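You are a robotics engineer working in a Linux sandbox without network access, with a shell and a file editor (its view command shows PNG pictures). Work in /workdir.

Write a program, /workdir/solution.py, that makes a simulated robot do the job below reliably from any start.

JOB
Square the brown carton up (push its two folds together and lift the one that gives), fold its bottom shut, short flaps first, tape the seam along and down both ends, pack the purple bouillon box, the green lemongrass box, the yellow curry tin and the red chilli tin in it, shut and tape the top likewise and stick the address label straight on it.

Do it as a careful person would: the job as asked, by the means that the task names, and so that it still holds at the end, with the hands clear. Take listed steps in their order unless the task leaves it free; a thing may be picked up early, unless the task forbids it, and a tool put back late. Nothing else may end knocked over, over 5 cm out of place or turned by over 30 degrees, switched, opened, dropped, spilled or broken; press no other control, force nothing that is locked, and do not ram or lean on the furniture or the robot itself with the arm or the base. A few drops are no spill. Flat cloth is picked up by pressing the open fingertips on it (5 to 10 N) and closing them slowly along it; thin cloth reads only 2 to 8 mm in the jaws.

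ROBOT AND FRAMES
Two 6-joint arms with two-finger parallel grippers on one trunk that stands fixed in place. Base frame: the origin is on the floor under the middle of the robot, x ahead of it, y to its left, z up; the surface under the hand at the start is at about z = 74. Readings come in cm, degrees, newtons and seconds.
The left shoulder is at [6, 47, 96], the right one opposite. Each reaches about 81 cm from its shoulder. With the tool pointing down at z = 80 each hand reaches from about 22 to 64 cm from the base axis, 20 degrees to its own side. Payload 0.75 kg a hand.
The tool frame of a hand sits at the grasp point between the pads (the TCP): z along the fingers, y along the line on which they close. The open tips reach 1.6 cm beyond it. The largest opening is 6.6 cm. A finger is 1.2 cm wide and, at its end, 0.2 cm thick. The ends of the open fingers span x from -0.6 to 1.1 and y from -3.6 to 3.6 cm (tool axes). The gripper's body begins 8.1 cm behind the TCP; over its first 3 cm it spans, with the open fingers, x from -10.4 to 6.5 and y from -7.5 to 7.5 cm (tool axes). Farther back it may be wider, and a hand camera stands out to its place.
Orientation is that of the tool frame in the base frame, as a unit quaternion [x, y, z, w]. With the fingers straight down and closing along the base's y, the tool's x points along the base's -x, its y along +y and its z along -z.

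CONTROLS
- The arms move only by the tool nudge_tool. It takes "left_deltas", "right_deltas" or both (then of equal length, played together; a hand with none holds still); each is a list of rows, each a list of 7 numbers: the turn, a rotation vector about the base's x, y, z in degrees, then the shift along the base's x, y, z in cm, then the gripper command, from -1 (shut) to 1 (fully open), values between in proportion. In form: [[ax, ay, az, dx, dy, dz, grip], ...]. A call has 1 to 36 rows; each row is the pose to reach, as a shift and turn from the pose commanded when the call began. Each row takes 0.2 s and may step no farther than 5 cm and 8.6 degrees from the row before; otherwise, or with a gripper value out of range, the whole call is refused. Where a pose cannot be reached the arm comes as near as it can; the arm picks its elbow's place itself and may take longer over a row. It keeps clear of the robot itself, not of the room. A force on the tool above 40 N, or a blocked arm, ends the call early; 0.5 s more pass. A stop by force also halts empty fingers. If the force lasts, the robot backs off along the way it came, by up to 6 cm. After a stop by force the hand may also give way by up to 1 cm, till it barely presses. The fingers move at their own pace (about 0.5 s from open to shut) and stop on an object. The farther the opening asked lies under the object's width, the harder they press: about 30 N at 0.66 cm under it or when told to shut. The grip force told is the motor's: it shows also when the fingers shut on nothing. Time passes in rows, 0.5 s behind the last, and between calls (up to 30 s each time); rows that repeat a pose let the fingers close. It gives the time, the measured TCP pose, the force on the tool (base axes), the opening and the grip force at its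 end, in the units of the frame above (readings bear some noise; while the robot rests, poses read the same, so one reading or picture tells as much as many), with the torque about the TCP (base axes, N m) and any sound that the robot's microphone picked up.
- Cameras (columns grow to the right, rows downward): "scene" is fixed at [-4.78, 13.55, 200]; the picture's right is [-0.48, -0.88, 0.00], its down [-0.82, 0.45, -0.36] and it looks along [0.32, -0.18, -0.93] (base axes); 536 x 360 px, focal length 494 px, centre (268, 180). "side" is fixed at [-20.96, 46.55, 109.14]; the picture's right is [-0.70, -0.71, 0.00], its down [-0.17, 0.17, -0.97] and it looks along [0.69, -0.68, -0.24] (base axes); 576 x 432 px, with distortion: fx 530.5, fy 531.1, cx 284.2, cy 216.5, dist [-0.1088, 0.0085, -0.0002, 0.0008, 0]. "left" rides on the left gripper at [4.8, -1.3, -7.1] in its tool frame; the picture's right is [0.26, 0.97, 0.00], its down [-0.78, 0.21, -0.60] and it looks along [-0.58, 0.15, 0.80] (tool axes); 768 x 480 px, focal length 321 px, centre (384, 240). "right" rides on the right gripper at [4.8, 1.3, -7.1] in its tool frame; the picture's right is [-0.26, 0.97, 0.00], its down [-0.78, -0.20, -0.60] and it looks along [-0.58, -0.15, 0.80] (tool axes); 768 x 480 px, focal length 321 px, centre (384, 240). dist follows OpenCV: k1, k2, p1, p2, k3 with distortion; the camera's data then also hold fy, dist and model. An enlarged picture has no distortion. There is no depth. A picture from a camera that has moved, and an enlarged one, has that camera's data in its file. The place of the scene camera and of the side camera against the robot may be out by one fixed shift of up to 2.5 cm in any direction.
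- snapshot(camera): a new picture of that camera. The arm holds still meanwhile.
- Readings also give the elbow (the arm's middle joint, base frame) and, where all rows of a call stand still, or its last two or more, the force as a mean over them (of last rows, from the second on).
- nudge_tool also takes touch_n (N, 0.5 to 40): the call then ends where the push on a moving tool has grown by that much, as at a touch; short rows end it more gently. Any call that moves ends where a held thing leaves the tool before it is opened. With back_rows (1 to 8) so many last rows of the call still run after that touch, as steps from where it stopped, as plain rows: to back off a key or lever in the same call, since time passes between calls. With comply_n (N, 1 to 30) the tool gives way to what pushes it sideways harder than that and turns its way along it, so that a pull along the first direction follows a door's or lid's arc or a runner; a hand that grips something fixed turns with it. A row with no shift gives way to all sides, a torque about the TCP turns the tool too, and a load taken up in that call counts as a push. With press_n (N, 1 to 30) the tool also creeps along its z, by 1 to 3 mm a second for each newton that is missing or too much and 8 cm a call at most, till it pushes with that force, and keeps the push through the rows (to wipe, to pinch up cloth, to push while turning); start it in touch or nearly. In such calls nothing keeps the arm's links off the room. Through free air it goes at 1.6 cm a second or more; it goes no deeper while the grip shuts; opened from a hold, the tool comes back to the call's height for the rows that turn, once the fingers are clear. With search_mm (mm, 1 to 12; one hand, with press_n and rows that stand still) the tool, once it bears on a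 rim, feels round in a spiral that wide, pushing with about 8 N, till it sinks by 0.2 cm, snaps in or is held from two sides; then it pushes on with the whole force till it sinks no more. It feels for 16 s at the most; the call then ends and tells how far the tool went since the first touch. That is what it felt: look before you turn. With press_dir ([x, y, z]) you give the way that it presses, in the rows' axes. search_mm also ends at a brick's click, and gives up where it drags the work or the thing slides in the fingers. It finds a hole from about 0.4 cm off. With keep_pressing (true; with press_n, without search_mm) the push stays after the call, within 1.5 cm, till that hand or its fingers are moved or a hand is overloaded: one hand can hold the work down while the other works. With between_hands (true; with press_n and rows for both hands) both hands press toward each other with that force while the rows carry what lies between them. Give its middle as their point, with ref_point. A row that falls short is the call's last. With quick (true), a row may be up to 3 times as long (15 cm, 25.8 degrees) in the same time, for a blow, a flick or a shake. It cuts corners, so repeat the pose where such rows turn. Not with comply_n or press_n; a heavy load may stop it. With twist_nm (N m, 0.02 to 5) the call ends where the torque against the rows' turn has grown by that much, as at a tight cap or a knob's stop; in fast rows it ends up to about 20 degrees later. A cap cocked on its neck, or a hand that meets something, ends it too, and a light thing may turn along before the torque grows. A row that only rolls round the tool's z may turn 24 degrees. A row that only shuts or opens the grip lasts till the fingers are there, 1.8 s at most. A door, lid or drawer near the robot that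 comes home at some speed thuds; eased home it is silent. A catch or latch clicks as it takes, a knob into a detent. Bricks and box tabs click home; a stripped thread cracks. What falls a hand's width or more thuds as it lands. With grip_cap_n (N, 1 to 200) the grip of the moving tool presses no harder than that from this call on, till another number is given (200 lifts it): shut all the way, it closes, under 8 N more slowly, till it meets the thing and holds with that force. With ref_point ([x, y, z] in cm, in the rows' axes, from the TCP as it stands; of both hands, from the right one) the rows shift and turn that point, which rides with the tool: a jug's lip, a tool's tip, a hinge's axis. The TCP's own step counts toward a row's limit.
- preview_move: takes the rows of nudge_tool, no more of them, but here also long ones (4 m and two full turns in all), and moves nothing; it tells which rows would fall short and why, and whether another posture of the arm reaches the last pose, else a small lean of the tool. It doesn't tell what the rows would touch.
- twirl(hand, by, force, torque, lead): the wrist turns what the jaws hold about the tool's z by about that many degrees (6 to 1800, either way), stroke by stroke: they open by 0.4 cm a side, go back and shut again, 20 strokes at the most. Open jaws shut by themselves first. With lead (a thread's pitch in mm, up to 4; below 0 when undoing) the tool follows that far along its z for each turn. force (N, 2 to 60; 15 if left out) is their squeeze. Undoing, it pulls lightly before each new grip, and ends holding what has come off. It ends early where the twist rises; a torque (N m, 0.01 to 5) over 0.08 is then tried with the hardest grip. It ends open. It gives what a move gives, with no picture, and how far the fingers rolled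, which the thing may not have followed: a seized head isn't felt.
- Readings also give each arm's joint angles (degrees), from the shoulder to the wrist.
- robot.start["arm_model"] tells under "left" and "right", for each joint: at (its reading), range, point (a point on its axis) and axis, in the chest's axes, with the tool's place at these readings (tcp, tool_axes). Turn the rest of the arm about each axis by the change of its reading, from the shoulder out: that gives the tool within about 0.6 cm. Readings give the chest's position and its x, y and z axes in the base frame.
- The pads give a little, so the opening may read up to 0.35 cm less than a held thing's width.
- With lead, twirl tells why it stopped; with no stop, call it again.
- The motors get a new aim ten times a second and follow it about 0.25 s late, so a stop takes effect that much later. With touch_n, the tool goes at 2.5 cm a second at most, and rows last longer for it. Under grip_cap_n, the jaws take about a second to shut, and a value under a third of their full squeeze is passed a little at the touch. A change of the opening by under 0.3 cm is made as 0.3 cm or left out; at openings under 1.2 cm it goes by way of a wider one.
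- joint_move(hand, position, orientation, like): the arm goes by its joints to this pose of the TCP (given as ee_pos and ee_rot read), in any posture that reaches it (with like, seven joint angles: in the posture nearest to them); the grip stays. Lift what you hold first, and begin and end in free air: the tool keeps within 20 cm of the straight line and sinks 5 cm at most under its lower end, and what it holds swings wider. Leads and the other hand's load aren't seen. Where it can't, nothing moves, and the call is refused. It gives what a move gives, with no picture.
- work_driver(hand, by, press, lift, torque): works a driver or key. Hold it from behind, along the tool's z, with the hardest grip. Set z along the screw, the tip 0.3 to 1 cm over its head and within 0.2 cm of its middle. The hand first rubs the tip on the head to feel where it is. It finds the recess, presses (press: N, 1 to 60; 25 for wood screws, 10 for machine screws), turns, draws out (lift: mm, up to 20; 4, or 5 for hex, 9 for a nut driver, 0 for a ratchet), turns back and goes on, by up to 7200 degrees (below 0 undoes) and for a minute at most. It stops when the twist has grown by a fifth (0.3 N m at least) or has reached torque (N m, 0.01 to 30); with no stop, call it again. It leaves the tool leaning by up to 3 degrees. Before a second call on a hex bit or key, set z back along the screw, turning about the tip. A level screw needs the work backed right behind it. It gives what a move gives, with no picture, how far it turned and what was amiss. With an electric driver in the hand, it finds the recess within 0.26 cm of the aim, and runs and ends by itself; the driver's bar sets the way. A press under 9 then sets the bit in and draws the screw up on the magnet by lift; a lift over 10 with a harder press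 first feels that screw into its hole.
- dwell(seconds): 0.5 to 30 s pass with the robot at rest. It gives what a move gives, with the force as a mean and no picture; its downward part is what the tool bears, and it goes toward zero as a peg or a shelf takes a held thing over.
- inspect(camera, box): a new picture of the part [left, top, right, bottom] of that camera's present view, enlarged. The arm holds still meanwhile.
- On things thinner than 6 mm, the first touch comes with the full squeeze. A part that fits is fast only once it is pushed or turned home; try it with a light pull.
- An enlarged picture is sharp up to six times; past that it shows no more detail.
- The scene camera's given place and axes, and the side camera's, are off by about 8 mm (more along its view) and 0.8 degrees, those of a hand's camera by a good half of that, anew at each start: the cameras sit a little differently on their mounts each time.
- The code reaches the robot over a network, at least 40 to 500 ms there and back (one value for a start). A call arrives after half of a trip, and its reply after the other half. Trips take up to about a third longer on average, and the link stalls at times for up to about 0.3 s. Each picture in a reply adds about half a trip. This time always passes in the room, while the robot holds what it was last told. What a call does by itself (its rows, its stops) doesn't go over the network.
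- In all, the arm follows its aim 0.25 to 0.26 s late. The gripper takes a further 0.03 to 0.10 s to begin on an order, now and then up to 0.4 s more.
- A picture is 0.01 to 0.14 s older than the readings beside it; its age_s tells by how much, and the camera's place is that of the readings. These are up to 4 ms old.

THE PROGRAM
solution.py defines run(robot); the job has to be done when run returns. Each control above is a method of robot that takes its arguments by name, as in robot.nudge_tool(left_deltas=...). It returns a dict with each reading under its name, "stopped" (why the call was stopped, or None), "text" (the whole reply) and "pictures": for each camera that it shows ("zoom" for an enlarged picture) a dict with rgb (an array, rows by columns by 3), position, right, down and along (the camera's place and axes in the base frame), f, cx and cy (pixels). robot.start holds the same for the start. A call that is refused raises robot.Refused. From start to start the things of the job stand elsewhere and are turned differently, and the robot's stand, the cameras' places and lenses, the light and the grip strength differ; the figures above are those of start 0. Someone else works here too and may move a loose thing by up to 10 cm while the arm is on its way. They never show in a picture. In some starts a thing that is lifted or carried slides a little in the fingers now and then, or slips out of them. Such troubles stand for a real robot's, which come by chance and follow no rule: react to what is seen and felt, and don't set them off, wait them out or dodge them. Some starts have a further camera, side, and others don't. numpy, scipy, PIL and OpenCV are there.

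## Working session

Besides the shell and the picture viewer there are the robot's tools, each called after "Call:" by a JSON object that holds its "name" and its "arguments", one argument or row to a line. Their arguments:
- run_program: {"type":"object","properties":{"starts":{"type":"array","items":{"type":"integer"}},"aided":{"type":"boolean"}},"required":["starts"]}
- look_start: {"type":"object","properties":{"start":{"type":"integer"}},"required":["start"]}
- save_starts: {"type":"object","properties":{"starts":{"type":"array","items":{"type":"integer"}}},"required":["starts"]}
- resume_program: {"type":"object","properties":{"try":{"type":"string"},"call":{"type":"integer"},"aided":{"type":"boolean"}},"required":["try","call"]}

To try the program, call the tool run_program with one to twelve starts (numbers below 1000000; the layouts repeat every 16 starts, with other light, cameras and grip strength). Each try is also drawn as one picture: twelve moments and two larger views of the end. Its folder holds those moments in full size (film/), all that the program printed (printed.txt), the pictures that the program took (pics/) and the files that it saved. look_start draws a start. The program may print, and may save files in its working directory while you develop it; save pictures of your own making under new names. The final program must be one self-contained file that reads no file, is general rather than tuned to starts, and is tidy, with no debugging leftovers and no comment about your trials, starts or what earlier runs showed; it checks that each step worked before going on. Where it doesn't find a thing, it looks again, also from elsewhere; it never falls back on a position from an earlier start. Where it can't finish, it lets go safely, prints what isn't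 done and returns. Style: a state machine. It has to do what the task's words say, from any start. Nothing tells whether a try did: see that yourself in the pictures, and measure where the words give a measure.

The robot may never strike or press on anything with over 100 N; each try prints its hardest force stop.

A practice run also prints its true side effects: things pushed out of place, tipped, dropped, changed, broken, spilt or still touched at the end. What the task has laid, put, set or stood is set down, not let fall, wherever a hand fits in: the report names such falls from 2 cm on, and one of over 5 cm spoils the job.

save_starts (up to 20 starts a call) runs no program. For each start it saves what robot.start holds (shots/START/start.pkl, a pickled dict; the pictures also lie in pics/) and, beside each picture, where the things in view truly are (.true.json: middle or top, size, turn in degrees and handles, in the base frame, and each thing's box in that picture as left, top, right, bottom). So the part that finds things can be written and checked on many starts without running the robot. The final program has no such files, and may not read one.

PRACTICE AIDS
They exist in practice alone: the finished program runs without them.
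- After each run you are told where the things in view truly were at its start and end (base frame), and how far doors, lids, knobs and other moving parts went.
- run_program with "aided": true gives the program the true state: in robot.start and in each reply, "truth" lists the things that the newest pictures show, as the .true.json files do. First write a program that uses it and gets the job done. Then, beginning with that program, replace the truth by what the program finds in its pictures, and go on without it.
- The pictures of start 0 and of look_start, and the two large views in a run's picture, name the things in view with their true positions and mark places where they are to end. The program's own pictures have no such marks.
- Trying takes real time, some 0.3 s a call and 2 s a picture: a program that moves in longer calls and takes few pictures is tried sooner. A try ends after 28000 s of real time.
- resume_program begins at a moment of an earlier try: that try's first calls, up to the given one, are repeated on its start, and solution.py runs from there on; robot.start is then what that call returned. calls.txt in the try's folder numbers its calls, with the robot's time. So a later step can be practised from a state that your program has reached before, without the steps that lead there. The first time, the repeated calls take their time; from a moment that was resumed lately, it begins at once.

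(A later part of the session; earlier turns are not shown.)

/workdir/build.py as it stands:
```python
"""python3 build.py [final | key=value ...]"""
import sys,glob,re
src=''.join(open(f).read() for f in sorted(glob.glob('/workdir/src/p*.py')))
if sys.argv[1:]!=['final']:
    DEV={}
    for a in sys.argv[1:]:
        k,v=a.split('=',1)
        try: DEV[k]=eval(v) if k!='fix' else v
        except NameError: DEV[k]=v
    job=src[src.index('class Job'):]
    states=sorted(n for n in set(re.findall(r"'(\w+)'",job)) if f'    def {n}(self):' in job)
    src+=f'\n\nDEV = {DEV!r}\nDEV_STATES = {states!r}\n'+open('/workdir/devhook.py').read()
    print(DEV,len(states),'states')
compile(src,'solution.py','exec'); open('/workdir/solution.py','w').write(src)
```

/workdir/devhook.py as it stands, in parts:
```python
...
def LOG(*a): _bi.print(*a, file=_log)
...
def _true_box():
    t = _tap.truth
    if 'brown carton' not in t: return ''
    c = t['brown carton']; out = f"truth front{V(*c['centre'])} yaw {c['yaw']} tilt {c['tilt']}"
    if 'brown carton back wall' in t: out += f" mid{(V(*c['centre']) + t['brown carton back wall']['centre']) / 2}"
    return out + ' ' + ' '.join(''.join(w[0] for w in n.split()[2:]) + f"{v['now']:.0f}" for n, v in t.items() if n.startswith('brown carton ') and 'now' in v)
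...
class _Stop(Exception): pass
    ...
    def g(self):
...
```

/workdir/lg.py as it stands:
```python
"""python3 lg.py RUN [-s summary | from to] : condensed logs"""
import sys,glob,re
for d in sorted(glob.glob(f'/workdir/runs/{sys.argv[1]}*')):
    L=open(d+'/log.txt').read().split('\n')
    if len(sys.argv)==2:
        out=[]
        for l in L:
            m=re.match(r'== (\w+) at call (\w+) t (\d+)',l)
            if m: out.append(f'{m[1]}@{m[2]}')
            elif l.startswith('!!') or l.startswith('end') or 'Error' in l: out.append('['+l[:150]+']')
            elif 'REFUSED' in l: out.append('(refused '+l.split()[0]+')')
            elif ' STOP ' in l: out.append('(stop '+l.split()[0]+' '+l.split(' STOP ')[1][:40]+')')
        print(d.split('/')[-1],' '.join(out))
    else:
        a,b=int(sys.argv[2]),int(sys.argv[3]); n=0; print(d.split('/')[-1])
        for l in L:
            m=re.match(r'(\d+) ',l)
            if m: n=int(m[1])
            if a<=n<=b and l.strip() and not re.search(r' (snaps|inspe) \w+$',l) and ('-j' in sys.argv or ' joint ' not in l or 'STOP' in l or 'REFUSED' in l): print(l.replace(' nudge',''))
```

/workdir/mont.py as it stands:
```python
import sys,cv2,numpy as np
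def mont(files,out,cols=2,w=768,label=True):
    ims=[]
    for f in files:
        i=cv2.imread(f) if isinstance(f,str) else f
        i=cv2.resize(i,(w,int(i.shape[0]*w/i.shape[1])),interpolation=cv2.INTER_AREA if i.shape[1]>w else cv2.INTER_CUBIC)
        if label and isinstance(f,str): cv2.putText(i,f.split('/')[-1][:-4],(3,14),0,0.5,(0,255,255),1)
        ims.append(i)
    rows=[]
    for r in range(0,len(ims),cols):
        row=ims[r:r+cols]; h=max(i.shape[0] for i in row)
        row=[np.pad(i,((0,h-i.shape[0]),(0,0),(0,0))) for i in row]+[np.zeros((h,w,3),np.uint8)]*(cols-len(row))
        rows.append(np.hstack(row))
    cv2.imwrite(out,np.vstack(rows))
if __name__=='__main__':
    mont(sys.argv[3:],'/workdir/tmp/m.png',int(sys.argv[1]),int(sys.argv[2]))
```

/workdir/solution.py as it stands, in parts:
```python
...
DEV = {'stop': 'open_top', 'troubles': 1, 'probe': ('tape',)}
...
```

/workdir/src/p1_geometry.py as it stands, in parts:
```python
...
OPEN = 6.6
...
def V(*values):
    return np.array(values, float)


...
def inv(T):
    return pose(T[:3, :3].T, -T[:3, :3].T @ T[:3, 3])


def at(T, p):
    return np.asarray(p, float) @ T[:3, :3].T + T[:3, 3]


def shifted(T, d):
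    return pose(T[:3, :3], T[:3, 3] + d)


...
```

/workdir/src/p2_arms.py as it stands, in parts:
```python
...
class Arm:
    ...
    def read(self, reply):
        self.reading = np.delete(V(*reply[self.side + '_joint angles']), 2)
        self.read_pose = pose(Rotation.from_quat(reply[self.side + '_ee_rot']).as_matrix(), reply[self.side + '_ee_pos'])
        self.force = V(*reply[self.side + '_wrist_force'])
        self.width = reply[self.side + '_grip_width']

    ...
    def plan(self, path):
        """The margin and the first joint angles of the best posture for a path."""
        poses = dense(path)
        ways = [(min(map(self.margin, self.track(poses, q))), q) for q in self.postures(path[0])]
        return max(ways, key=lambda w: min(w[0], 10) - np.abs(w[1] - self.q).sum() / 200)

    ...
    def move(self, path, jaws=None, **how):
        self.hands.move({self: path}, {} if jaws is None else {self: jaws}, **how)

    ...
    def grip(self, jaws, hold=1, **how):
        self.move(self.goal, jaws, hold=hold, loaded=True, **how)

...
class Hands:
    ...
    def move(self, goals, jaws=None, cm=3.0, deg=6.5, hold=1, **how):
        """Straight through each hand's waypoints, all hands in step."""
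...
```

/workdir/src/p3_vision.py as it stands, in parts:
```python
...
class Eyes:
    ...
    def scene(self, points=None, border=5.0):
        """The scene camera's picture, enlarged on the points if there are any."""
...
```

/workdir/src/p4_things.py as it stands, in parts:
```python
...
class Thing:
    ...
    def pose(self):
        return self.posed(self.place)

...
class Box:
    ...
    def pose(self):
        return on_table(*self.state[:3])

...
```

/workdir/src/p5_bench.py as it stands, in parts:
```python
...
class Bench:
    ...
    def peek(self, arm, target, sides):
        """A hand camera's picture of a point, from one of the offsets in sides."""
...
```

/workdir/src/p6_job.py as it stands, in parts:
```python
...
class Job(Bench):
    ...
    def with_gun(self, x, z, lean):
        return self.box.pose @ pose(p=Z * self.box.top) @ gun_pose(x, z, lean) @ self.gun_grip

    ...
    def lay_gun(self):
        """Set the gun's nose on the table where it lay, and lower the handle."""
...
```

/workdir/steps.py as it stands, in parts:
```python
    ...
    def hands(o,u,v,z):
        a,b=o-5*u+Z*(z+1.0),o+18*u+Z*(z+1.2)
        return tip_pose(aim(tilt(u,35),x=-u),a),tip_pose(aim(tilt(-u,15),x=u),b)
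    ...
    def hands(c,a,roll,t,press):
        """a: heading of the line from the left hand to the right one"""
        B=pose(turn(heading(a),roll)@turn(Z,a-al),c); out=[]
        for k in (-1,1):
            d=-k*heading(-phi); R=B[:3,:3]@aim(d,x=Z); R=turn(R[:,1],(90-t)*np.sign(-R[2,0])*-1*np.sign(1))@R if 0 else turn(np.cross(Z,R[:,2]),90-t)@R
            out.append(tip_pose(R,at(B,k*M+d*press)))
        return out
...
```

```bash
cd /workdir && python3 lg.py 078_start17 238 296 | cut -c1-230 | grep -v "^      truth front.*gun\[" | sed 's/<tape:[0-9]*//; s/truth front/T/' | grep -v "^      T" ; ls runs/078_start17/*probe* | tr '\n' ' '; grep -A1 "roll:" runs/078_start17/log.txt | grep -o "gun\[.*" | head -12
```

```text
078_start17
    fit 239_063 red share 0.98 n 62 x[47.2 -54.4 -6. ] sd 0.17 | tin [45.0, 14.2, 75.8] 139.0 t0 | gun [47.6, -54.4, 76.9] -6.0 t0
240 307s fetch_gun:1588 R7 tip[35.8 -54.9 75.3] lag[-0.1 -0.1 0.1] a0 F[1 -1 3] w6.60
241 309s fetch_gun:1589 R2 tip[35.7 -54.9 75.3] lag[-0 -0.1 0.1] a0 F[4 -2 3] w2.21
242 317s fetch_gun:1594 R36 tip[46.1 -49.6 114.9] lag[-0 0 0.3] a0 F[-10 1 -12] w2.16
243 322s fetch_gun:1594 R23 tip[54.9 -31.2 114.3] lag[-0 -0 1.1] a2 F[3 -0 -1] w2.16
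244 324s fetch_gun:1597 R10 tip[59.3 -29.8 117.8] lag[-0 0.1 0.8] a1 F[-13 -1 -12] w2.16
    fit 246_064 tape share 0.62 n 129 x[0.6 -0.6 0.3 -0.6 -4.1 0.8] sd 0.20 roll [59.9 -31.5 102.9] roller [54.9 -26.5 93.2] | gun [59.5, -30.7, 106.8] 113.0 t93
247 326s fetch_gun:1597 R5 tip[59.2 -29.3 118.5] lag[-0.2 0.1 0.6] a1 F[-12 -2 -12] w2.16
    fit 249_065 tape share 0.66 n 135 x[0.1 -0.2 -0. -2.2 -0.4 -1.3] sd 0.18 roll [59.5 -31.8 103.7] roller [53.9 -27.6 94. ] | gun [59.0, -30.9, 107.6] 151.0 t89
== tape at call 247 t 326 cpu 15
250 329s tape:1619 R7 tip[58.6 -28.9 110.4] lag[-0 0.1 1.3] a2 F[14 1 1] w2.16
252 331s roll:1623 R8 tip[55.2 -26.6 111.8] lag[-0.5 1.1 1 ] a2 F[15 2 1] w2.19
254 338s roll:1623 R33 tip[44.1 -16.9 118.2] lag[0.1 0.2 -0 ] a0 F[8 4 5] w2.16 | heard: rip, rip, rip
256 340s tape:1627 L6 tip[36.5 -12.1 95.4] lag[-0 0.1 0.3] a0 F[0 -2 -4] w4.53
258 344s tape:1628 L17 tip[40.9 -8.7 93.9] lag[0.2 -0.1 0.2] a1 F[-8 8 0] w0.00
260 346s tape:1629 L7 tip[41.9 -8.8 92.5] lag[-0.2 0.8 -3.9] a4 F[5 -4 23] w0.00
262 350s roll:1623 R15 tip[36.1 -10.2 118.2] lag[0.1 0.2 0 ] a0 F[-2 -3 -5] w2.16 | heard: rip, rip
264 354s roll:1623 R17 tip[19.8 3.7 110.7] lag[0.1 0.1 0.3] a1 F[2 -11 -3] w2.16
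266 359s roll:1623 R20 tip[19.3 3.5 105.6] lag[1.2 -0.2 1.1] a2 F[-4 15 -3] w2.25
268 362s roll:1623 R9 tip[22.8 0.9 109 ] lag[0.8 -0.2 0.8] a3 F[-2 13 -2] w2.28
270 364s roll:1623 R8 tip[25.5 -1.5 111.4] lag[1 -0.3 0.6] a2 F[-1 12 0] w2.28
272 366s roll:1623 R7 tip[28 -3.5 112.8] lag[1 -0.4 0.4] a2 F[-0 10 2] w2.28
274 369s roll:1623 R13 tip[18.3 5 115.2] lag[0.3 -0.2 0.9] a2 F[2 -14 -10] w2.28
276 372s tape:1638 L8 tip[41.9 1.7 96.8] lag[-0.1 -0.3 0.3] a1 F[8 -8 -2] w0.00
== return_gun at call 276 t 372 cpu 15
279 382s lay_gun:1651<return_gun:1661 R36 tip[46.2 -49.3 114.7] lag[-0 0.1 0.4] a1 F[9 -1 0] w2.16 | heard: snap
280 388s lay_gun:1651<return_gun:1661 R26 tip[39.5 -55.3 102.9] lag[0.2 -0.1 0.5] a1 F[9 -3 -2] w2.16
281 394s lay_gun:1652<return_gun:1661 R28 tip[35.5 -55 75.8] lag[0.1 -0 -0.2] a1 F[-0 -0 3] w2.16
282 395s lay_gun:1653<return_gun:1661 R2 tip[35.6 -54.9 75.7] lag[0.1 -0.1 -0.1] a0 F[1 -1 3] w6.58
283 397s lay_gun:1654<return_gun:1661 R5 tip[35.7 -54.8 86.8] lag[-0 -0.2 -0.2] a0 F[-0 0 -5] w6.58
    fit 286_066 red share 0.90 n 123 x[47.3 -54.3 -4.9] sd 0.05 | tin [45.0, 14.2, 75.8] 139.0 t0
== check_tape at call 284 t 400 cpu 15
    fit 287_067 card share 0.89 n 314 x[40.5 -15.7 -40.1 87.3 95.4 84.7 90.2 90.3 4.8 -2.3 -2.4 -0.5] sd 0.03
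    coverage 1.0
    coverage None
    coverage 0.0
    check_tape:1677
runs/078_start17/f250_probe.jpg runs/078_start17/f252_probe.jpg runs/078_start17/f254_probe.jpg runs/078_start17/f256_probe.jpg runs/078_start17/f258_probe.jpg runs/078_start17/f260_probe.jpg runs/078_start17/f262_probe.jpg runs/078_start17/f264_probe.jpg runs/078_start17/f266_probe.jpg runs/078_start17/f268_probe.jpg runs/078_start17/f270_probe.jpg runs/078_start17/f272_probe.jpg runs/078_start17/f274_probe.jpg runs/078_start17/f276_probe.jpg runs/078_start17/f322_probe.jpg runs/078_start17/f324_probe.jpg runs/078_start17/f326_probe.jpg runs/078_start17/f328_probe.jpg runs/078_start17/f330_probe.jpg runs/078_start17/f332_probe.jpg runs/078_start17/f334_probe.jpg runs/078_start17/f336_probe.jpg runs/078_start17/f338_probe.jpg runs/078_start17/f340_probe.jpg runs/078_start17/f342_probe.jpg runs/078_start17/f344_probe.jpg gun[54.8, -28.3, 100.9] y156.0 t88
gun[44.9, -19.1, 107.3] y2.0 t91
gun[36.9, -12.4, 107.3] y6.0 t91
gun[26.7, -3.7, 105.6] y-39.0 t91
gun[25.6, -3.4, 99.2] y-38.0 t93
gun[27.8, -5.1, 100.8] y-39.0 t92
gun[29.4, -6.4, 102.1] y-38.0 t92
gun[30.9, -7.5, 102.7] y-36.0 t92
gun[23.7, -1.2, 107.4] y-39.0 t92
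gun[55.0, -28.5, 100.9] y163.0 t88
gun[45.0, -18.9, 107.2] y9.0 t90
gun[36.9, -12.2, 107.3] y-9.0 t90
```

```bash
cd /workdir && python3 mont.py 3 560 $(ls runs/078_start17/f2[89]*_cov.jpg) $(ls runs/078_start21/f2[89]*_cov.jpg) $(ls runs/078_start17/f3[56]*_cov.jpg); grep coverage runs/078_start{17,21}/log.txt
```

```text
runs/078_start17/log.txt:    coverage 1.0
runs/078_start17/log.txt:    coverage None
runs/078_start17/log.txt:    coverage 0.0
runs/078_start17/log.txt:    coverage 1.0
runs/078_start17/log.txt:    coverage None
runs/078_start17/log.txt:    coverage 0.0
runs/078_start21/log.txt:    coverage 1.0
runs/078_start21/log.txt:    coverage None
runs/078_start21/log.txt:    coverage 0.0
```

View /workdir/tmp/m.png

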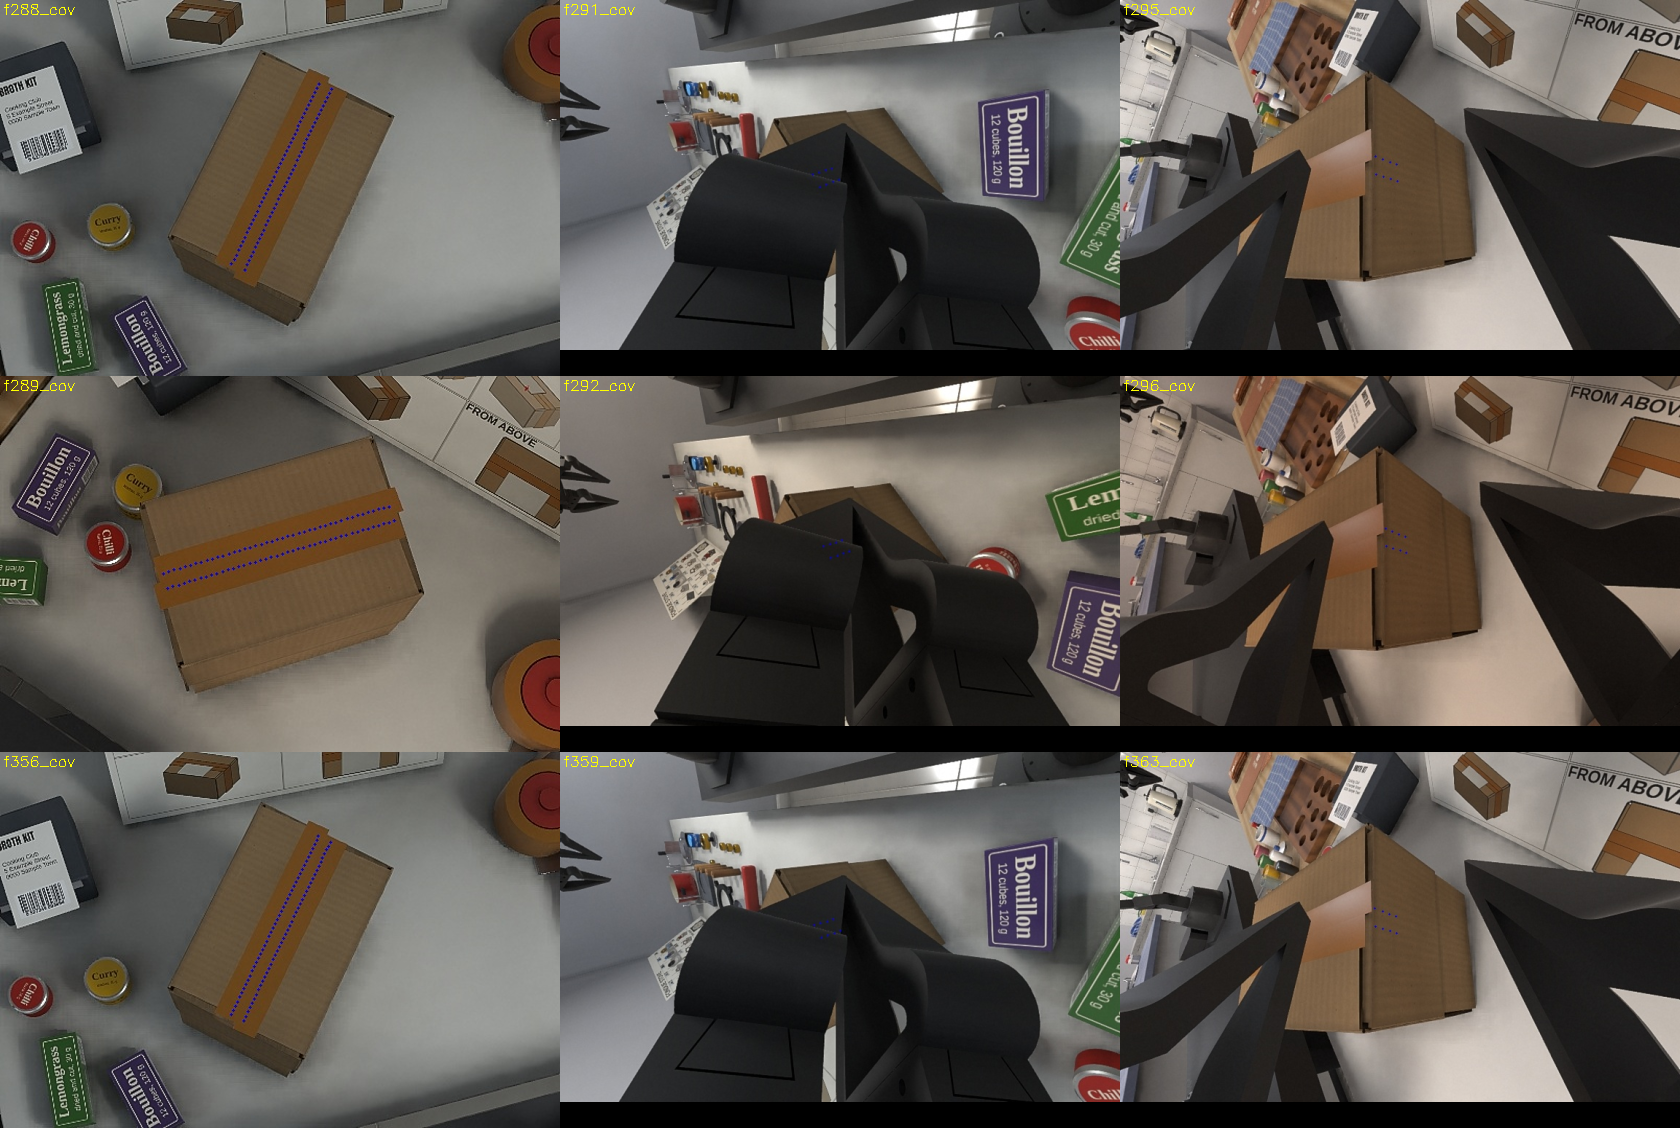

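```bash
cd /workdir && python3 mont.py 3 600 runs/078_start17/f246_064_0.jpg runs/078_start17/f249_065_0.jpg runs/078_start17/f249_065_1.jpg runs/078_start17/f252_probe.jpg runs/078_start17/f266_probe.jpg runs/078_start17/f268_probe.jpg; grep -A1 "roll:" runs/078_start17/log.txt | grep -o "truth front.*" | cut -c1-75 | head -9; sed -n '/def run/,$p' runs/060*/solution.py | head -50 | cut -c1-260; cat runs/060*/log.txt | tail -22 | cut -c1-220
```

```text
truth front[ 35.8 -21.   86.6] yaw -40.0 tilt 90 mid[ 41.  -15.3  86.6] lbf
truth front[ 35.8 -20.9  86.6] yaw -40.0 tilt 90 mid[ 41.  -15.2  86.6] lbf
truth front[ 35.8 -20.9  86.6] yaw -40.0 tilt 90 mid[ 41.  -15.2  86.6] bbf
truth front[ 35.8 -20.9  86.6] yaw -40.0 tilt 90 mid[ 41.  -15.2  86.6] bbf
truth front[ 35.8 -20.9  86.6] yaw -40.0 tilt 90 mid[ 41.  -15.2  86.6] bbf
truth front[ 35.8 -20.9  86.6] yaw -40.0 tilt 90 mid[ 41.  -15.2  86.6] bbf
truth front[ 35.8 -20.9  86.6] yaw -40.0 tilt 90 mid[ 41.  -15.2  86.6] bbf
truth front[ 35.8 -20.9  86.6] yaw -40.0 tilt 90 mid[ 41.  -15.2  86.6] bbf
truth front[ 35.8 -20.9  86.6] yaw -40.0 tilt 90 mid[ 41.  -15.2  86.6] bbf
def run(robot):
    H=Hands(robot); fetch_gun(H); nose(H,'hang'); o,u,v=box_frame(H); top=18.05
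    N=lambda s,z,lean=0: gun_pose(o+u*s+Z*(top+z),-u,lean)@H.memo['K']
    check('right',[H.tcp('right'),N(17,-2,-5),N(10,-4,-10),N(11,1,0),N(-13,1,0),N(-14,-4,0)])
    H.move(right=N(17,-2,-5),cm=2.5,deg=4,hold=2,free=False); nose(H,'near')
    settle(H,right=N(15.5,-4.5,-10),n=2); nose(H,'ready'); off=H.aim['right'][:3,3]-H.tcp('right')[:3,3]
    for s in (12.3,10.3):
        H.move(right=shifted(N(s,-4.5,-10),off),cm=1,hold=2,free=False); H.show(s); print(H.r['text'][-200:])
    nose(H,'pressed')
    H.move(right=[shifted(N(10.3,-2,-10),off),shifted(N(10.3,0.3,-10),off)],cm=0.6,hold=1,free=False); nose(H,'corner')
    H.move(right=[shifted(N(8,0.5,0),off),shifted(N(4,0.5,0),off)],cm=0.6,hold=1,free=False); nose(H,'top'); H.snap('left')
    H.move(right=shifted(N(3,4,0),off),cm=0.6,hold=1,free=False); nose(H,'lift'); H.snap('left'); print(H.r['text'])
[89] lift L p(34.8,-11.9,93.6) e(0.4,-0.5,3.5) F(0,-0,19) w4.5 R p(45.1,-18.4,122.1) e(0.1,0.1,-0.6) F(-6,-4,-11) w2.2
    truth  C [34.9, -21.1, 86.5] yaw -37.0 tilt 89 bbf:90.3 fbf:89.6 ftf:13.0 lbf:90.2 lw:87.4 rbf:91.0
time_s: 183.2
left_ee_pos: [34.76, -11.86, 93.62]
left_ee_rot: [0.317, 0.854, -0.142, 0.386]
left_wrist_force: [0.0, -0.5, 18.7]
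left_moment: [0.16, -0.28, 0.0]
left_grip_width: 4.5
left_grip_force: 0.1
left_joint angles: [70.6, 38.9, 0.0, 68.2, -40.4, 35.6, 55.4]
left_elbow: [13.8, 24.88, 115.61]
right_ee_pos: [45.07, -18.39, 122.11]
right_ee_rot: [-0.419, 0.858, 0.148, 0.258]
right_wrist_force: [-6.4, -4.3, -11.1]
right_moment: [0.23, -0.06, 0.02]
right_grip_width: 2.16
right_grip_force: 32.6
right_joint angles: [30.5, 10.9, 0.0, 50.8, 14.1, 86.5, -18.4]
right_elbow: [15.88, -41.19, 124.3]
right joints allow a turn about the tool's z of: [190.0, -150.0]
chest position: [-0.02, -0.0, 96.01]
chest axes: [[1.0, 0.0, 0.0002], [0.0, 1.0, 0.0], [-0.0002, 0.0, 1.0]]
```

View /workdir/tmp/m.png

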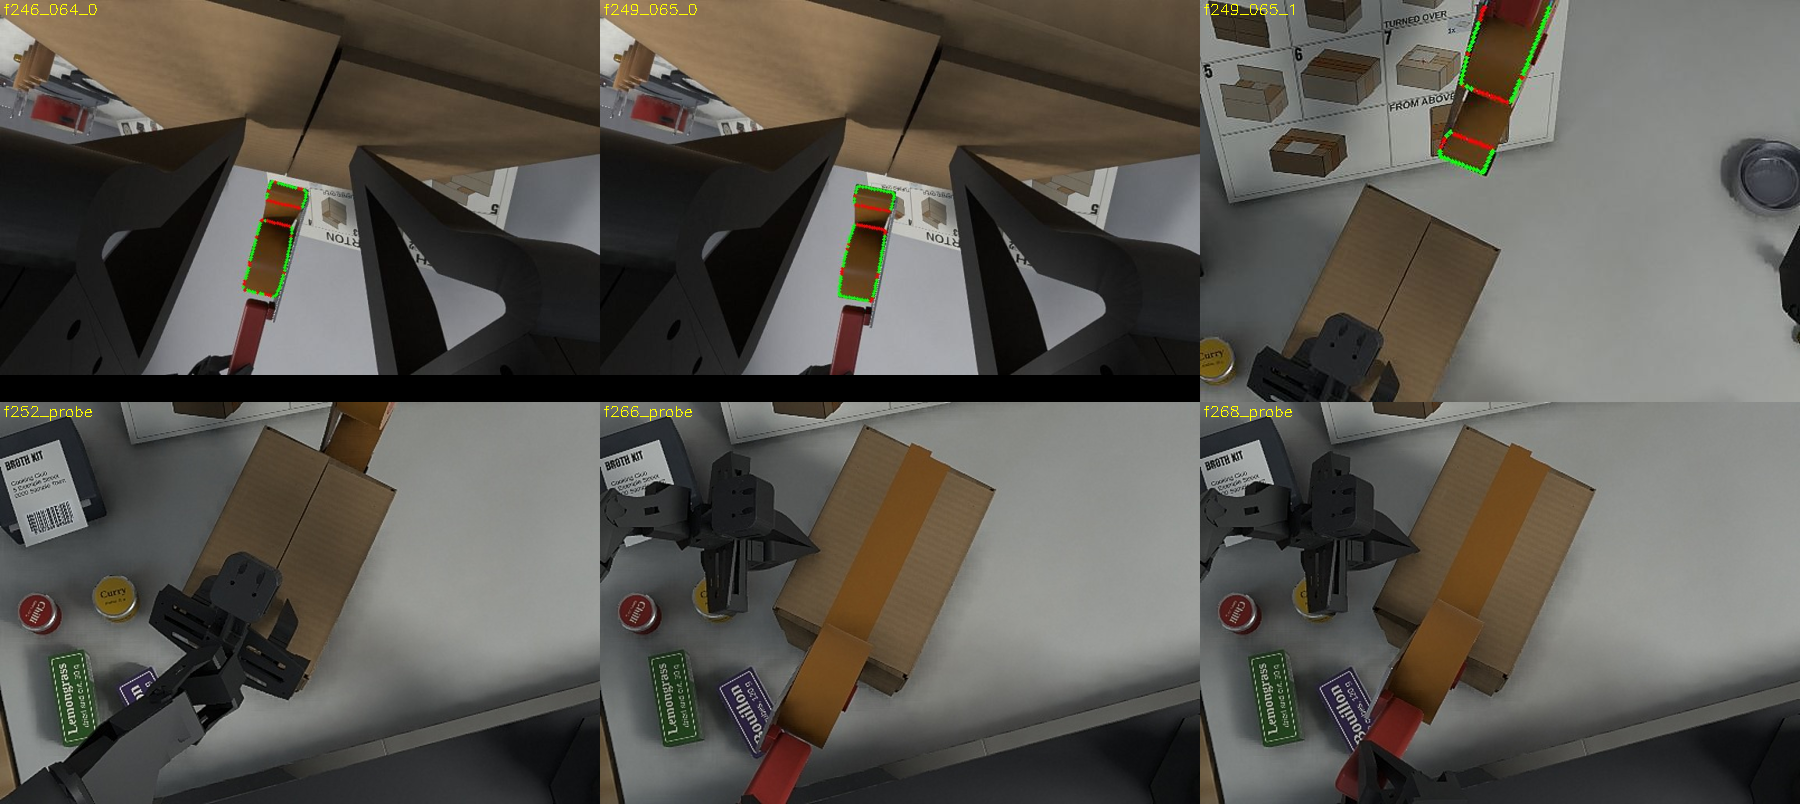

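```bash
cd /workdir && grep -v "^left_\|^right_\|^chest\|^time_s\|^right joints" runs/060*/log.txt | cut -c1-200 | tail -32; echo; sed -n '/def run/,$p' runs/066*/solution.py | cut -c1-260;  grep -v "^left_\|^right_\|^chest\|^time_s\|^right joints" runs/066*/log.txt | cut -c1-200 | tail -40
```

```text
gun [ 47.03 -39.35  77.  ] 12.0 19.56310150609587
[71] shut R p(46.9,-39.5,76.8) e(-0.1,-0.1,-0.2) F(2,0,2) w2.3
  check right  [(4, [11.0, 31.0, 104.0, 0.0, 44.0, 171.0], [9.0, 5.0, 91.0, 61.0, 47.0, -73.0])]
[73] hang L p(34.7,-11.9,93.6) e(0.3,-0.6,3.5) F(1,-2,20) w4.5 R p(55.0,-26.8,112.8) e(0.1,-0.1,-1.2) F(10,1,-2) w2.2
   nose hang uvz [16.22 10.48 15.4 ] gx [ 0.01  0.44 -0.9 ] K [-11.47  -1.91  -0.96] [ 0.8  -0.02 -0.6 ] []
[74] hang L p(34.7,-11.9,93.6) e(0.3,-0.6,3.5) F(1,-2,20) w4.5 R p(55.0,-26.8,112.8) e(0.1,-0.1,-1.2) F(10,1,-2) w2.2
    truth  C [34.8, -21.1, 86.4] yaw -37.0 tilt 89 bbf:90.3 fbf:89.2 ftf:13.7 lbf:90.1 lw:87.4 rbf:91.0
  check right  [(37, [9.0, 6.0, 91.0, 59.0, 47.0, -72.0], [57.0, -2.0, 85.0, -2.0, 60.0, 5.0])]
   nose near uvz [16.64  0.08 15.54] gx [-0.1  -0.01 -0.99] K [-11.38  -1.75  -0.63] [ 0.8  -0.01 -0.6 ] []
[76] near L p(34.7,-11.9,93.6) e(0.4,-0.6,3.5) F(0,-2,20) w4.5 R p(58.3,-27.9,114.6) e(0.2,-0.1,-0.7) F(-13,-3,-12) w2.2
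    truth  C [34.8, -21.1, 86.4] yaw -37.0 tilt 89 bbf:90.3 fbf:89.2 ftf:13.6 lbf:90.1 lw:87.4 rbf:91.0
   nose ready uvz [17.36 -0.33 13.24] gx [-0.1  -0.01 -0.99] K [-11.39  -1.78  -0.7 ] [ 0.81 -0.01 -0.59] []
[79] ready L p(34.7,-11.9,93.6) e(0.4,-0.6,3.5) F(-0,-2,19) w4.5 R p(58.6,-28.7,112.3) e(0.3,-0.0,-1.1) F(10,2,-2) w2.2
    truth  C [34.8, -21.1, 86.4] yaw -37.0 tilt 89 bbf:90.3 fbf:89.2 ftf:13.6 lbf:90.1 lw:87.4 rbf:91.0
[80] 12.3 L p(34.7,-11.9,93.6) e(0.4,-0.6,3.5) F(-1,-2,20) w4.5 R p(56.0,-26.9,111.9) e(0.2,-0.3,-1.3) F(16,2,1) w2.2
bow: [23.09, -43.6, 121.09]
[81] 10.3 L p(34.7,-11.9,93.6) e(0.4,-0.6,3.5) F(-0,-2,20) w4.5 R p(54.9,-26.7,112.1) e(0.7,-1.3,-1.1) F(16,-0,0) w2.2
bow: [21.61, -43.6, 122.11]
   nose pressed uvz [12.48 -1.48 13.22] gx [-0.13 -0.03 -0.99] K [-11.42  -1.69  -0.62] [ 0.8  -0.04 -0.6 ] []
[82] pressed L p(34.7,-11.9,93.6) e(0.4,-0.6,3.5) F(-0,-2,20) w4.5 R p(54.9,-26.7,112.1) e(0.7,-1.3,-1.1) F(16,-0,0) w2.2
    truth  C [34.8, -21.1, 86.5] yaw -37.0 tilt 89 bbf:90.3 fbf:89.2 ftf:13.5 lbf:90.1 lw:87.4 rbf:91.0
   nose corner uvz [11.78 -0.77 18.54] gx [-0.15 -0.01 -0.99] K [-11.49  -1.63  -0.61] [ 0.81 -0.04 -0.59] []
[84] corner L p(34.7,-11.9,93.6) e(0.4,-0.6,3.5) F(0,-2,20) w4.5 R p(54.8,-26.6,117.4) e(0.5,-1.1,-0.6) F(-10,-4,-10) w2.2
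    truth  C [34.8, -21.1, 86.5] yaw -37.0 tilt 89 bbf:90.3 fbf:89.2 ftf:13.2 lbf:90.1 lw:87.4 rbf:91.0
   nose top uvz [ 3.12 -0.47 19.08] gx [-0.03 -0.01 -1.  ] K [-11.41  -1.6   -0.68] [ 0.81 -0.02 -0.58] []
[86] top L p(34.8,-11.9,93.6) e(0.4,-0.5,3.5) F(0,-1,19) w4.5 R p(45.8,-19.2,118.5) e(0.1,-0.1,-0.7) F(10,5,3) w2.2
    truth  C [34.9, -21.1, 86.5] yaw -37.0 tilt 89 bbf:90.4 fbf:89.7 ftf:13.1 lbf:90.2 lw:87.4 rbf:91.0
   nose lift uvz [ 2.59 -0.47 22.57] gx [-0.   -0.02 -1.  ] K [-11.42  -1.6   -0.64] [ 0.81 -0.03 -0.58] []
[89] lift L p(34.8,-11.9,93.6) e(0.4,-0.5,3.5) F(0,-0,19) w4.5 R p(45.1,-18.4,122.1) e(0.1,0.1,-0.6) F(-6,-4,-11) w2.2
    truth  C [34.9, -21.1, 86.5] yaw -37.0 tilt 89 bbf:90.3 fbf:89.6 ftf:13.0 lbf:90.2 lw:87.4 rbf:91.0

def run(robot):
    H=Hands(robot); o,u,v=box_frame(H); top=18.05
    N=lambda s,z,lean=0: gun_pose(o+u*s+v*0.4+Z*(top+z),-u,lean)@H.memo['K']
    RL=aim(tilt(unit(-v+0.45*u),52),x=-Z); B=lambda z,s=5.8: tip_pose(RL,o-u*4+v*s+Z*(top+z))
    check('left',[H.tcp('left'),B(4,10),B(-3)])
    H.move(left=[B(4,12),B(2)],gl=-1); H.move(left=B(-3.5,6.8),cm=1,hold=1,free=False); H.show('brace'); carton_truth(H)
    H.move(right=[N(-9.7-l/52*0.5,0.9,l) for l in (13,26,39,52)],deg=4,cm=2,hold=1,free=False); nose(H,'lean'); H.snap('left')
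    for ws in (((-12.8,1.2,52),(-13,0,52)),((-10.3,-0.8,52),),((-9.8,-2,52),),((-9.3,-3.3,52),),((-9.3,-3.6,40),),((-9.3,-3.6,30),),((-9.3,-3.6,22),),((-16,-2,25),)):
        r=H.move(right=[N(*w) for w in ws],cm=0.7,deg=3,hold=1,free=False); print([l for l in r['text'].split('\n') if not l.startswith(('left','right','chest','time'))]); nose(H,f'{ws[-1]}'); H.snap('left')
    H.move(right=N(-20,6,25),cm=2,hold=1,free=False)
    H.move(left=[B(4,8),B(4,14),look_pose('left',o-u*22+v*16+Z*20,o-u*11+Z*21,up=-Z)],gl=1); H.snap('left')
  check left  [(25, [44.0, 20.0, 87.0, 34.0, 65.0, -68.0], [45.0, 45.0, 65.0, 57.0, 52.0, -87.0])]
[103] brace L p(41.2,-6.3,93.3) e(0.3,-0.6,3.8) F(2,-2,23) w0.0 R p(35.4,-11.1,118.5) e(-0.2,-0.3,0.4) F(4,4,4) w2.2
    truth  C [35.0, -20.7, 86.6] yaw -37.0 tilt 90 bbf:90.3 btf:2.9 fbf:90.3 lbf:90.0 lw:87.4 rbf:91.0
   nose lean uvz [-10.95  -0.41  18.88] gx [ 0.79 -0.   -0.62] K [-11.02  -1.44  -0.62] [ 0.8  -0.   -0.59] []
[105] lean L p(41.3,-6.3,93.3) e(0.3,-0.6,3.8) F(-1,-0,22) w0.0 R p(17.7,3.0,111.3) e(-0.2,0.1,-0.2) F(1,-9,-3) w2.2
    truth  C [35.4, -20.3, 86.6] yaw -37.0 tilt 90 bbf:90.3 btf:6.6 fbf:90.3 lbf:90.0 lw:87.4 rbf:91.0
[]
   nose (-13, 0, 52) uvz [-13.93  -0.59  16.83] gx [ 0.77 -0.01 -0.63] K [-10.98  -1.35  -0.64] [ 0.81  0.   -0.59] []
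[108] (-13, 0, 52) L p(41.2,-6.3,93.3) e(0.3,-0.6,3.8) F(-1,0,23) w0.0 R p(15.7,4.5,109.6) e(-0.3,0.1,-0.8) F(-0,-1,-2) w2.2
    truth  C [35.4, -20.3, 86.6] yaw -37.0 tilt 90 bbf:90.3 btf:6.6 fbf:90.3 lbf:90.0 lw:87.4 rbf:91.0
[]
   nose (-10.3, -0.8, 52) uvz [-12.88  -0.84  15.01] gx [ 0.75 -0.01 -0.67] K [-11.1   -1.36  -0.62] [ 0.8   0.03 -0.6 ] []
[111] (-10.3, -0.8, 52) L p(41.3,-6.3,93.3) e(0.3,-0.5,3.7) F(-0,1,23) w0.0 R p(16.9,3.2,108.6) e(-1.3,0.4,-1.1) F(-4,13,-2) w2.2
    truth  C [35.4, -20.3, 86.6] yaw -37.0 tilt 90 bbf:90.3 btf:6.6 fbf:90.3 lbf:90.0 lw:87.4 rbf:91.0
['heard: rip']
   nose (-9.8, -2, 52) uvz [-12.91  -0.88  13.49] gx [ 0.73 -0.   -0.68] K [-11.11  -1.36  -0.58] [ 0.8   0.05 -0.6 ] []
[114] (-9.8, -2, 52) L p(41.3,-6.3,93.3) e(0.3,-0.5,3.7) F(-0,0,23) w0.0 R p(17.0,2.9,107.3) e(-1.5,0.3,-1.2) F(-4,14,-3) w2.2
    truth  C [35.4, -20.3, 86.6] yaw -37.0 tilt 90 bbf:90.3 btf:6.6 fbf:90.3 lbf:90.0 lw:87.5 rbf:91.0
[]
   nose (-9.3, -3.3, 52) uvz [-12.9   -0.73  11.85] gx [ 0.72  0.01 -0.69] K [-11.22  -1.36  -0.65] [ 0.8   0.08 -0.6 ] []
[117] (-9.3, -3.3, 52) L p(41.3,-6.3,93.3) e(0.3,-0.5,3.7) F(-1,0,23) w0.0 R p(17.3,2.6,106.1) e(-1.6,0.4,-1.1) F(-5,10,-0) w2.3
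    truth  C [35.4, -20.3, 86.6] yaw -37.0 tilt 90 bbf:90.3 btf:6.6 fbf:90.3 lbf:90.0 lw:87.5 rbf:91.0
['heard: snap']
   nose (-9.3, -3.6, 40) uvz [-13.15  -0.57  12.1 ] gx [ 0.57  0.01 -0.82] K [-11.19  -1.39  -0.66] [ 0.8   0.09 -0.6 ] []
[120] (-9.3, -3.6, 40) L p(41.3,-6.2,93.3) e(0.3,-0.5,3.7) F(-1,0,23) w0.0 R p(20.6,0.3,109.0) e(-1.6,0.6,-1.2) F(-4,13,-5) w2.3
    truth  C [35.5, -20.2, 86.6] yaw -37.0 tilt 90 bbf:90.3 btf:7.5 fbf:90.3 lbf:90.0 lw:87.5 rbf:91.0
[]
   nose (-9.3, -3.6, 30) uvz [-13.51  -0.5   12.85] gx [ 0.43  0.01 -0.9 ] K [-11.3   -1.32  -0.74] [ 0.79  0.09 -0.6 ] []
[123] (-9.3, -3.6, 30) L p(41.3,-6.3,93.3) e(0.3,-0.5,3.8) F(0,0,22) w0.0 R p(23.5,-1.7,111.5) e(-1.9,0.9,-0.8) F(-4,13,-1) w2.3
    truth  C [35.5, -20.2, 86.6] yaw -37.0 tilt 90 bbf:90.3 btf:7.5 fbf:90.3 lbf:90.0 lw:87.5 rbf:91.0
[]
   nose (-9.3, -3.6, 22) uvz [-13.76  -0.65  13.58] gx [ 0.31 -0.   -0.95] K [-11.3   -1.35  -0.56] [ 0.79  0.09 -0.61] []
[126] (-9.3, -3.6, 22) L p(41.3,-6.2,93.3) e(0.3,-0.5,3.7) F(-0,1,22) w0.0 R p(26.0,-3.5,113.0) e(-2.2,1.2,-0.5) F(-5,8,-1) w2.3
    truth  C [35.6, -20.1, 86.6] yaw -37.0 tilt 90 bbf:90.3 btf:8.3 fbf:90.3 lbf:90.0 lw:87.5 rbf:91.0
[]
   nose (-16, -2, 25) uvz [-17.07  -1.07  15.12] gx [ 0.4  -0.02 -0.92] K [-11.35  -1.38  -0.56] [ 0.78  0.09 -0.61] []
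[129] (-16, -2, 25) L p(41.3,-6.2,93.3) e(0.4,-0.5,3.7) F(0,0,22) w0.0 R p(21.3,0.2,113.9) e(-0.4,0.2,-0.8) F(0,-9,-8) w2.3
    truth  C [35.6, -20.1, 86.6] yaw -37.0 tilt 90 bbf:90.3 btf:8.3 fbf:90.3 lbf:90.0 lw:87.5 rbf:91.0
```

```bash
cd /workdir && ls runs/060*/pics/*.png | tail -5; ls runs/066*/pics/*.png | tail -3;  ls runs/070*/film/ runs/070*/pics/*.png | tail -22 | tr '\n' ' '; python3 mont.py 3 600 $(ls runs/060*/pics/*left.png | tail -2) $(ls runs/066*/pics/*left.png | tail -1) $(ls runs/070*/film/* | sed -n '4p;7p;9p')
```

```text
runs/060_start24/pics/105_scene.png
runs/060_start24/pics/107_scene.png
runs/060_start24/pics/108_left.png
runs/060_start24/pics/110_scene.png
runs/060_start24/pics/111_left.png
runs/066_start24/pics/155_scene.png
runs/066_start24/pics/156_left.png
runs/066_start24/pics/159_left.png
runs/070_start24/pics/183_scene.png runs/070_start24/pics/185_scene.png runs/070_start24/pics/187_scene.png runs/070_start24/pics/189_scene.png runs/070_start24/pics/191_scene.png runs/070_start24/pics/193_scene.png  runs/070_start24/film/: 00_237s.png 01_250s.png 02_264s.png 03_264s.png 04_273s.png 05_275s.png 06_279s.png 07_286s.png 08_290s.png 09_290s.png 10_293s.png 11_293s.png 
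```

View /workdir/tmp/m.png

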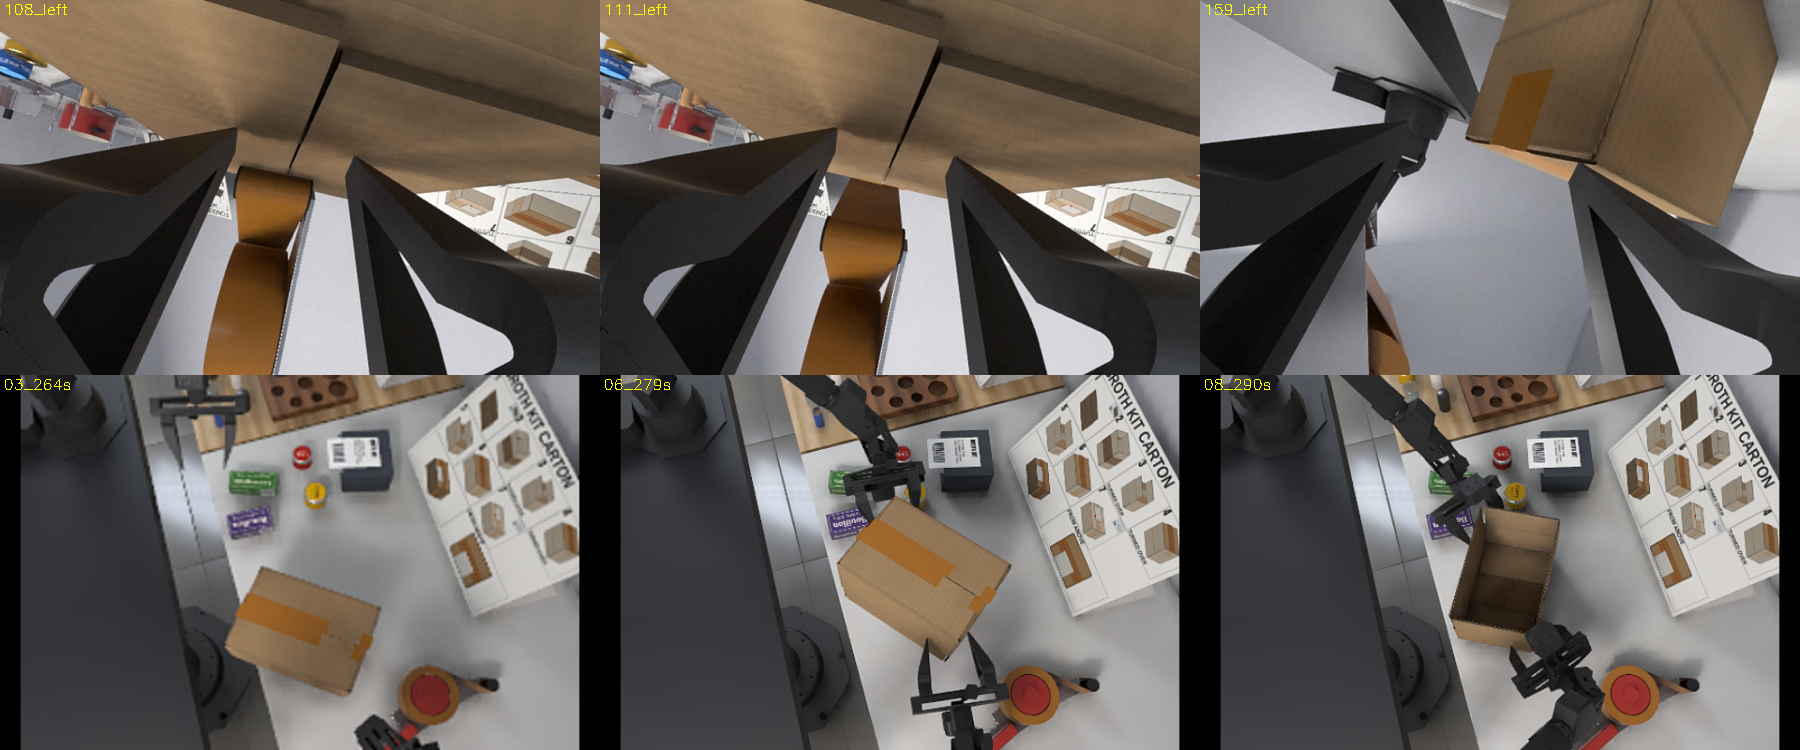

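```bash
cd /workdir && python3 - <<'EOF'
s=open('build.py').read()
s=s.replace("    src+=f'\\n\\nDEV","    extra=open(f'/workdir/tmp/{DEV[\"x\"]}.py').read()+'\\nJob.experiment=experiment\\n' if 'x' in DEV else ''\n    if extra: states.append('experiment'); DEV['then']='experiment'\n    src+='\\n'+extra+f'\\n\\nDEV")
open('build.py','w').write(s)
EOF
cat > tmp/x1.py <<'EOF'
def experiment(self):
    left, right = self.hands.arms; box = self.box; v = box.pose[:3, 1]
    def go(*ws, **how):
        right.move([shifted(self.with_gun(x, z, l), v * y + Z) for x, y, z, l in ws], loaded=True, carrying=True, **how)
    def truth():
        self.eyes.scene(); g = _tap.truth.get('red tape gun')
        if g: LOG('   gun uvz', at(inv(box.pose @ pose(p=Z * box.top)), V(*g['centre'])), 'lag uvz', box.pose[:3, :3].T @ right.lag, 'F', box.pose[:3, :3].T @ right.force, _true_box()[:60])
    for y, lean, over in ((-5, -35, 2.5), (0, -10, 4.2), (5, -35, 4.2)):
        LOG('stroke', y, lean, over, right.plan([right.goal] + [self.with_gun(16, -7, lean), self.with_gun(9, -2, lean)])[0])
        go((16, y, -7, lean), cm=2, deg=4); truth()
        go((12.55 - over, y, -7, lean), cm=1); truth()
        go((12.55 - over, y, -2.5, lean), cm=0.6); truth()
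        go((16, y, -2.5, lean), cm=2)
    go((17, 0, 3, -5), cm=2, deg=4)
    self.put_back = None; self.lay_gun()
    right.grip(OPEN)
    end = at(box.pose, V(11.35, 0, box.top - 5))
    cv2.imwrite('x_wall.jpg', self.peek(right, end, [box.pose[:3, :3] @ V(x, y, 14) for x in (11, 16) for y in (-6, 0, 6)]).rgb[..., ::-1])
EOF
python3 build.py x=x1 troubles=0 state=tape && grep -n "^24[5-9]\|^25[01]" runs/078_start17/calls.txt | cut -c1-100
```

```text
{'x': 'x1', 'troubles': 0, 'state': 'tape', 'then': 'experiment'} 19 states
245:245 324.5 s snapshot
246:246 324.6 s inspect
247:247 326.3 s nudge_tool
248:248 326.4 s snapshot
249:249 326.6 s inspect
250:250 328.6 s nudge_tool
251:251 328.8 s inspect
```

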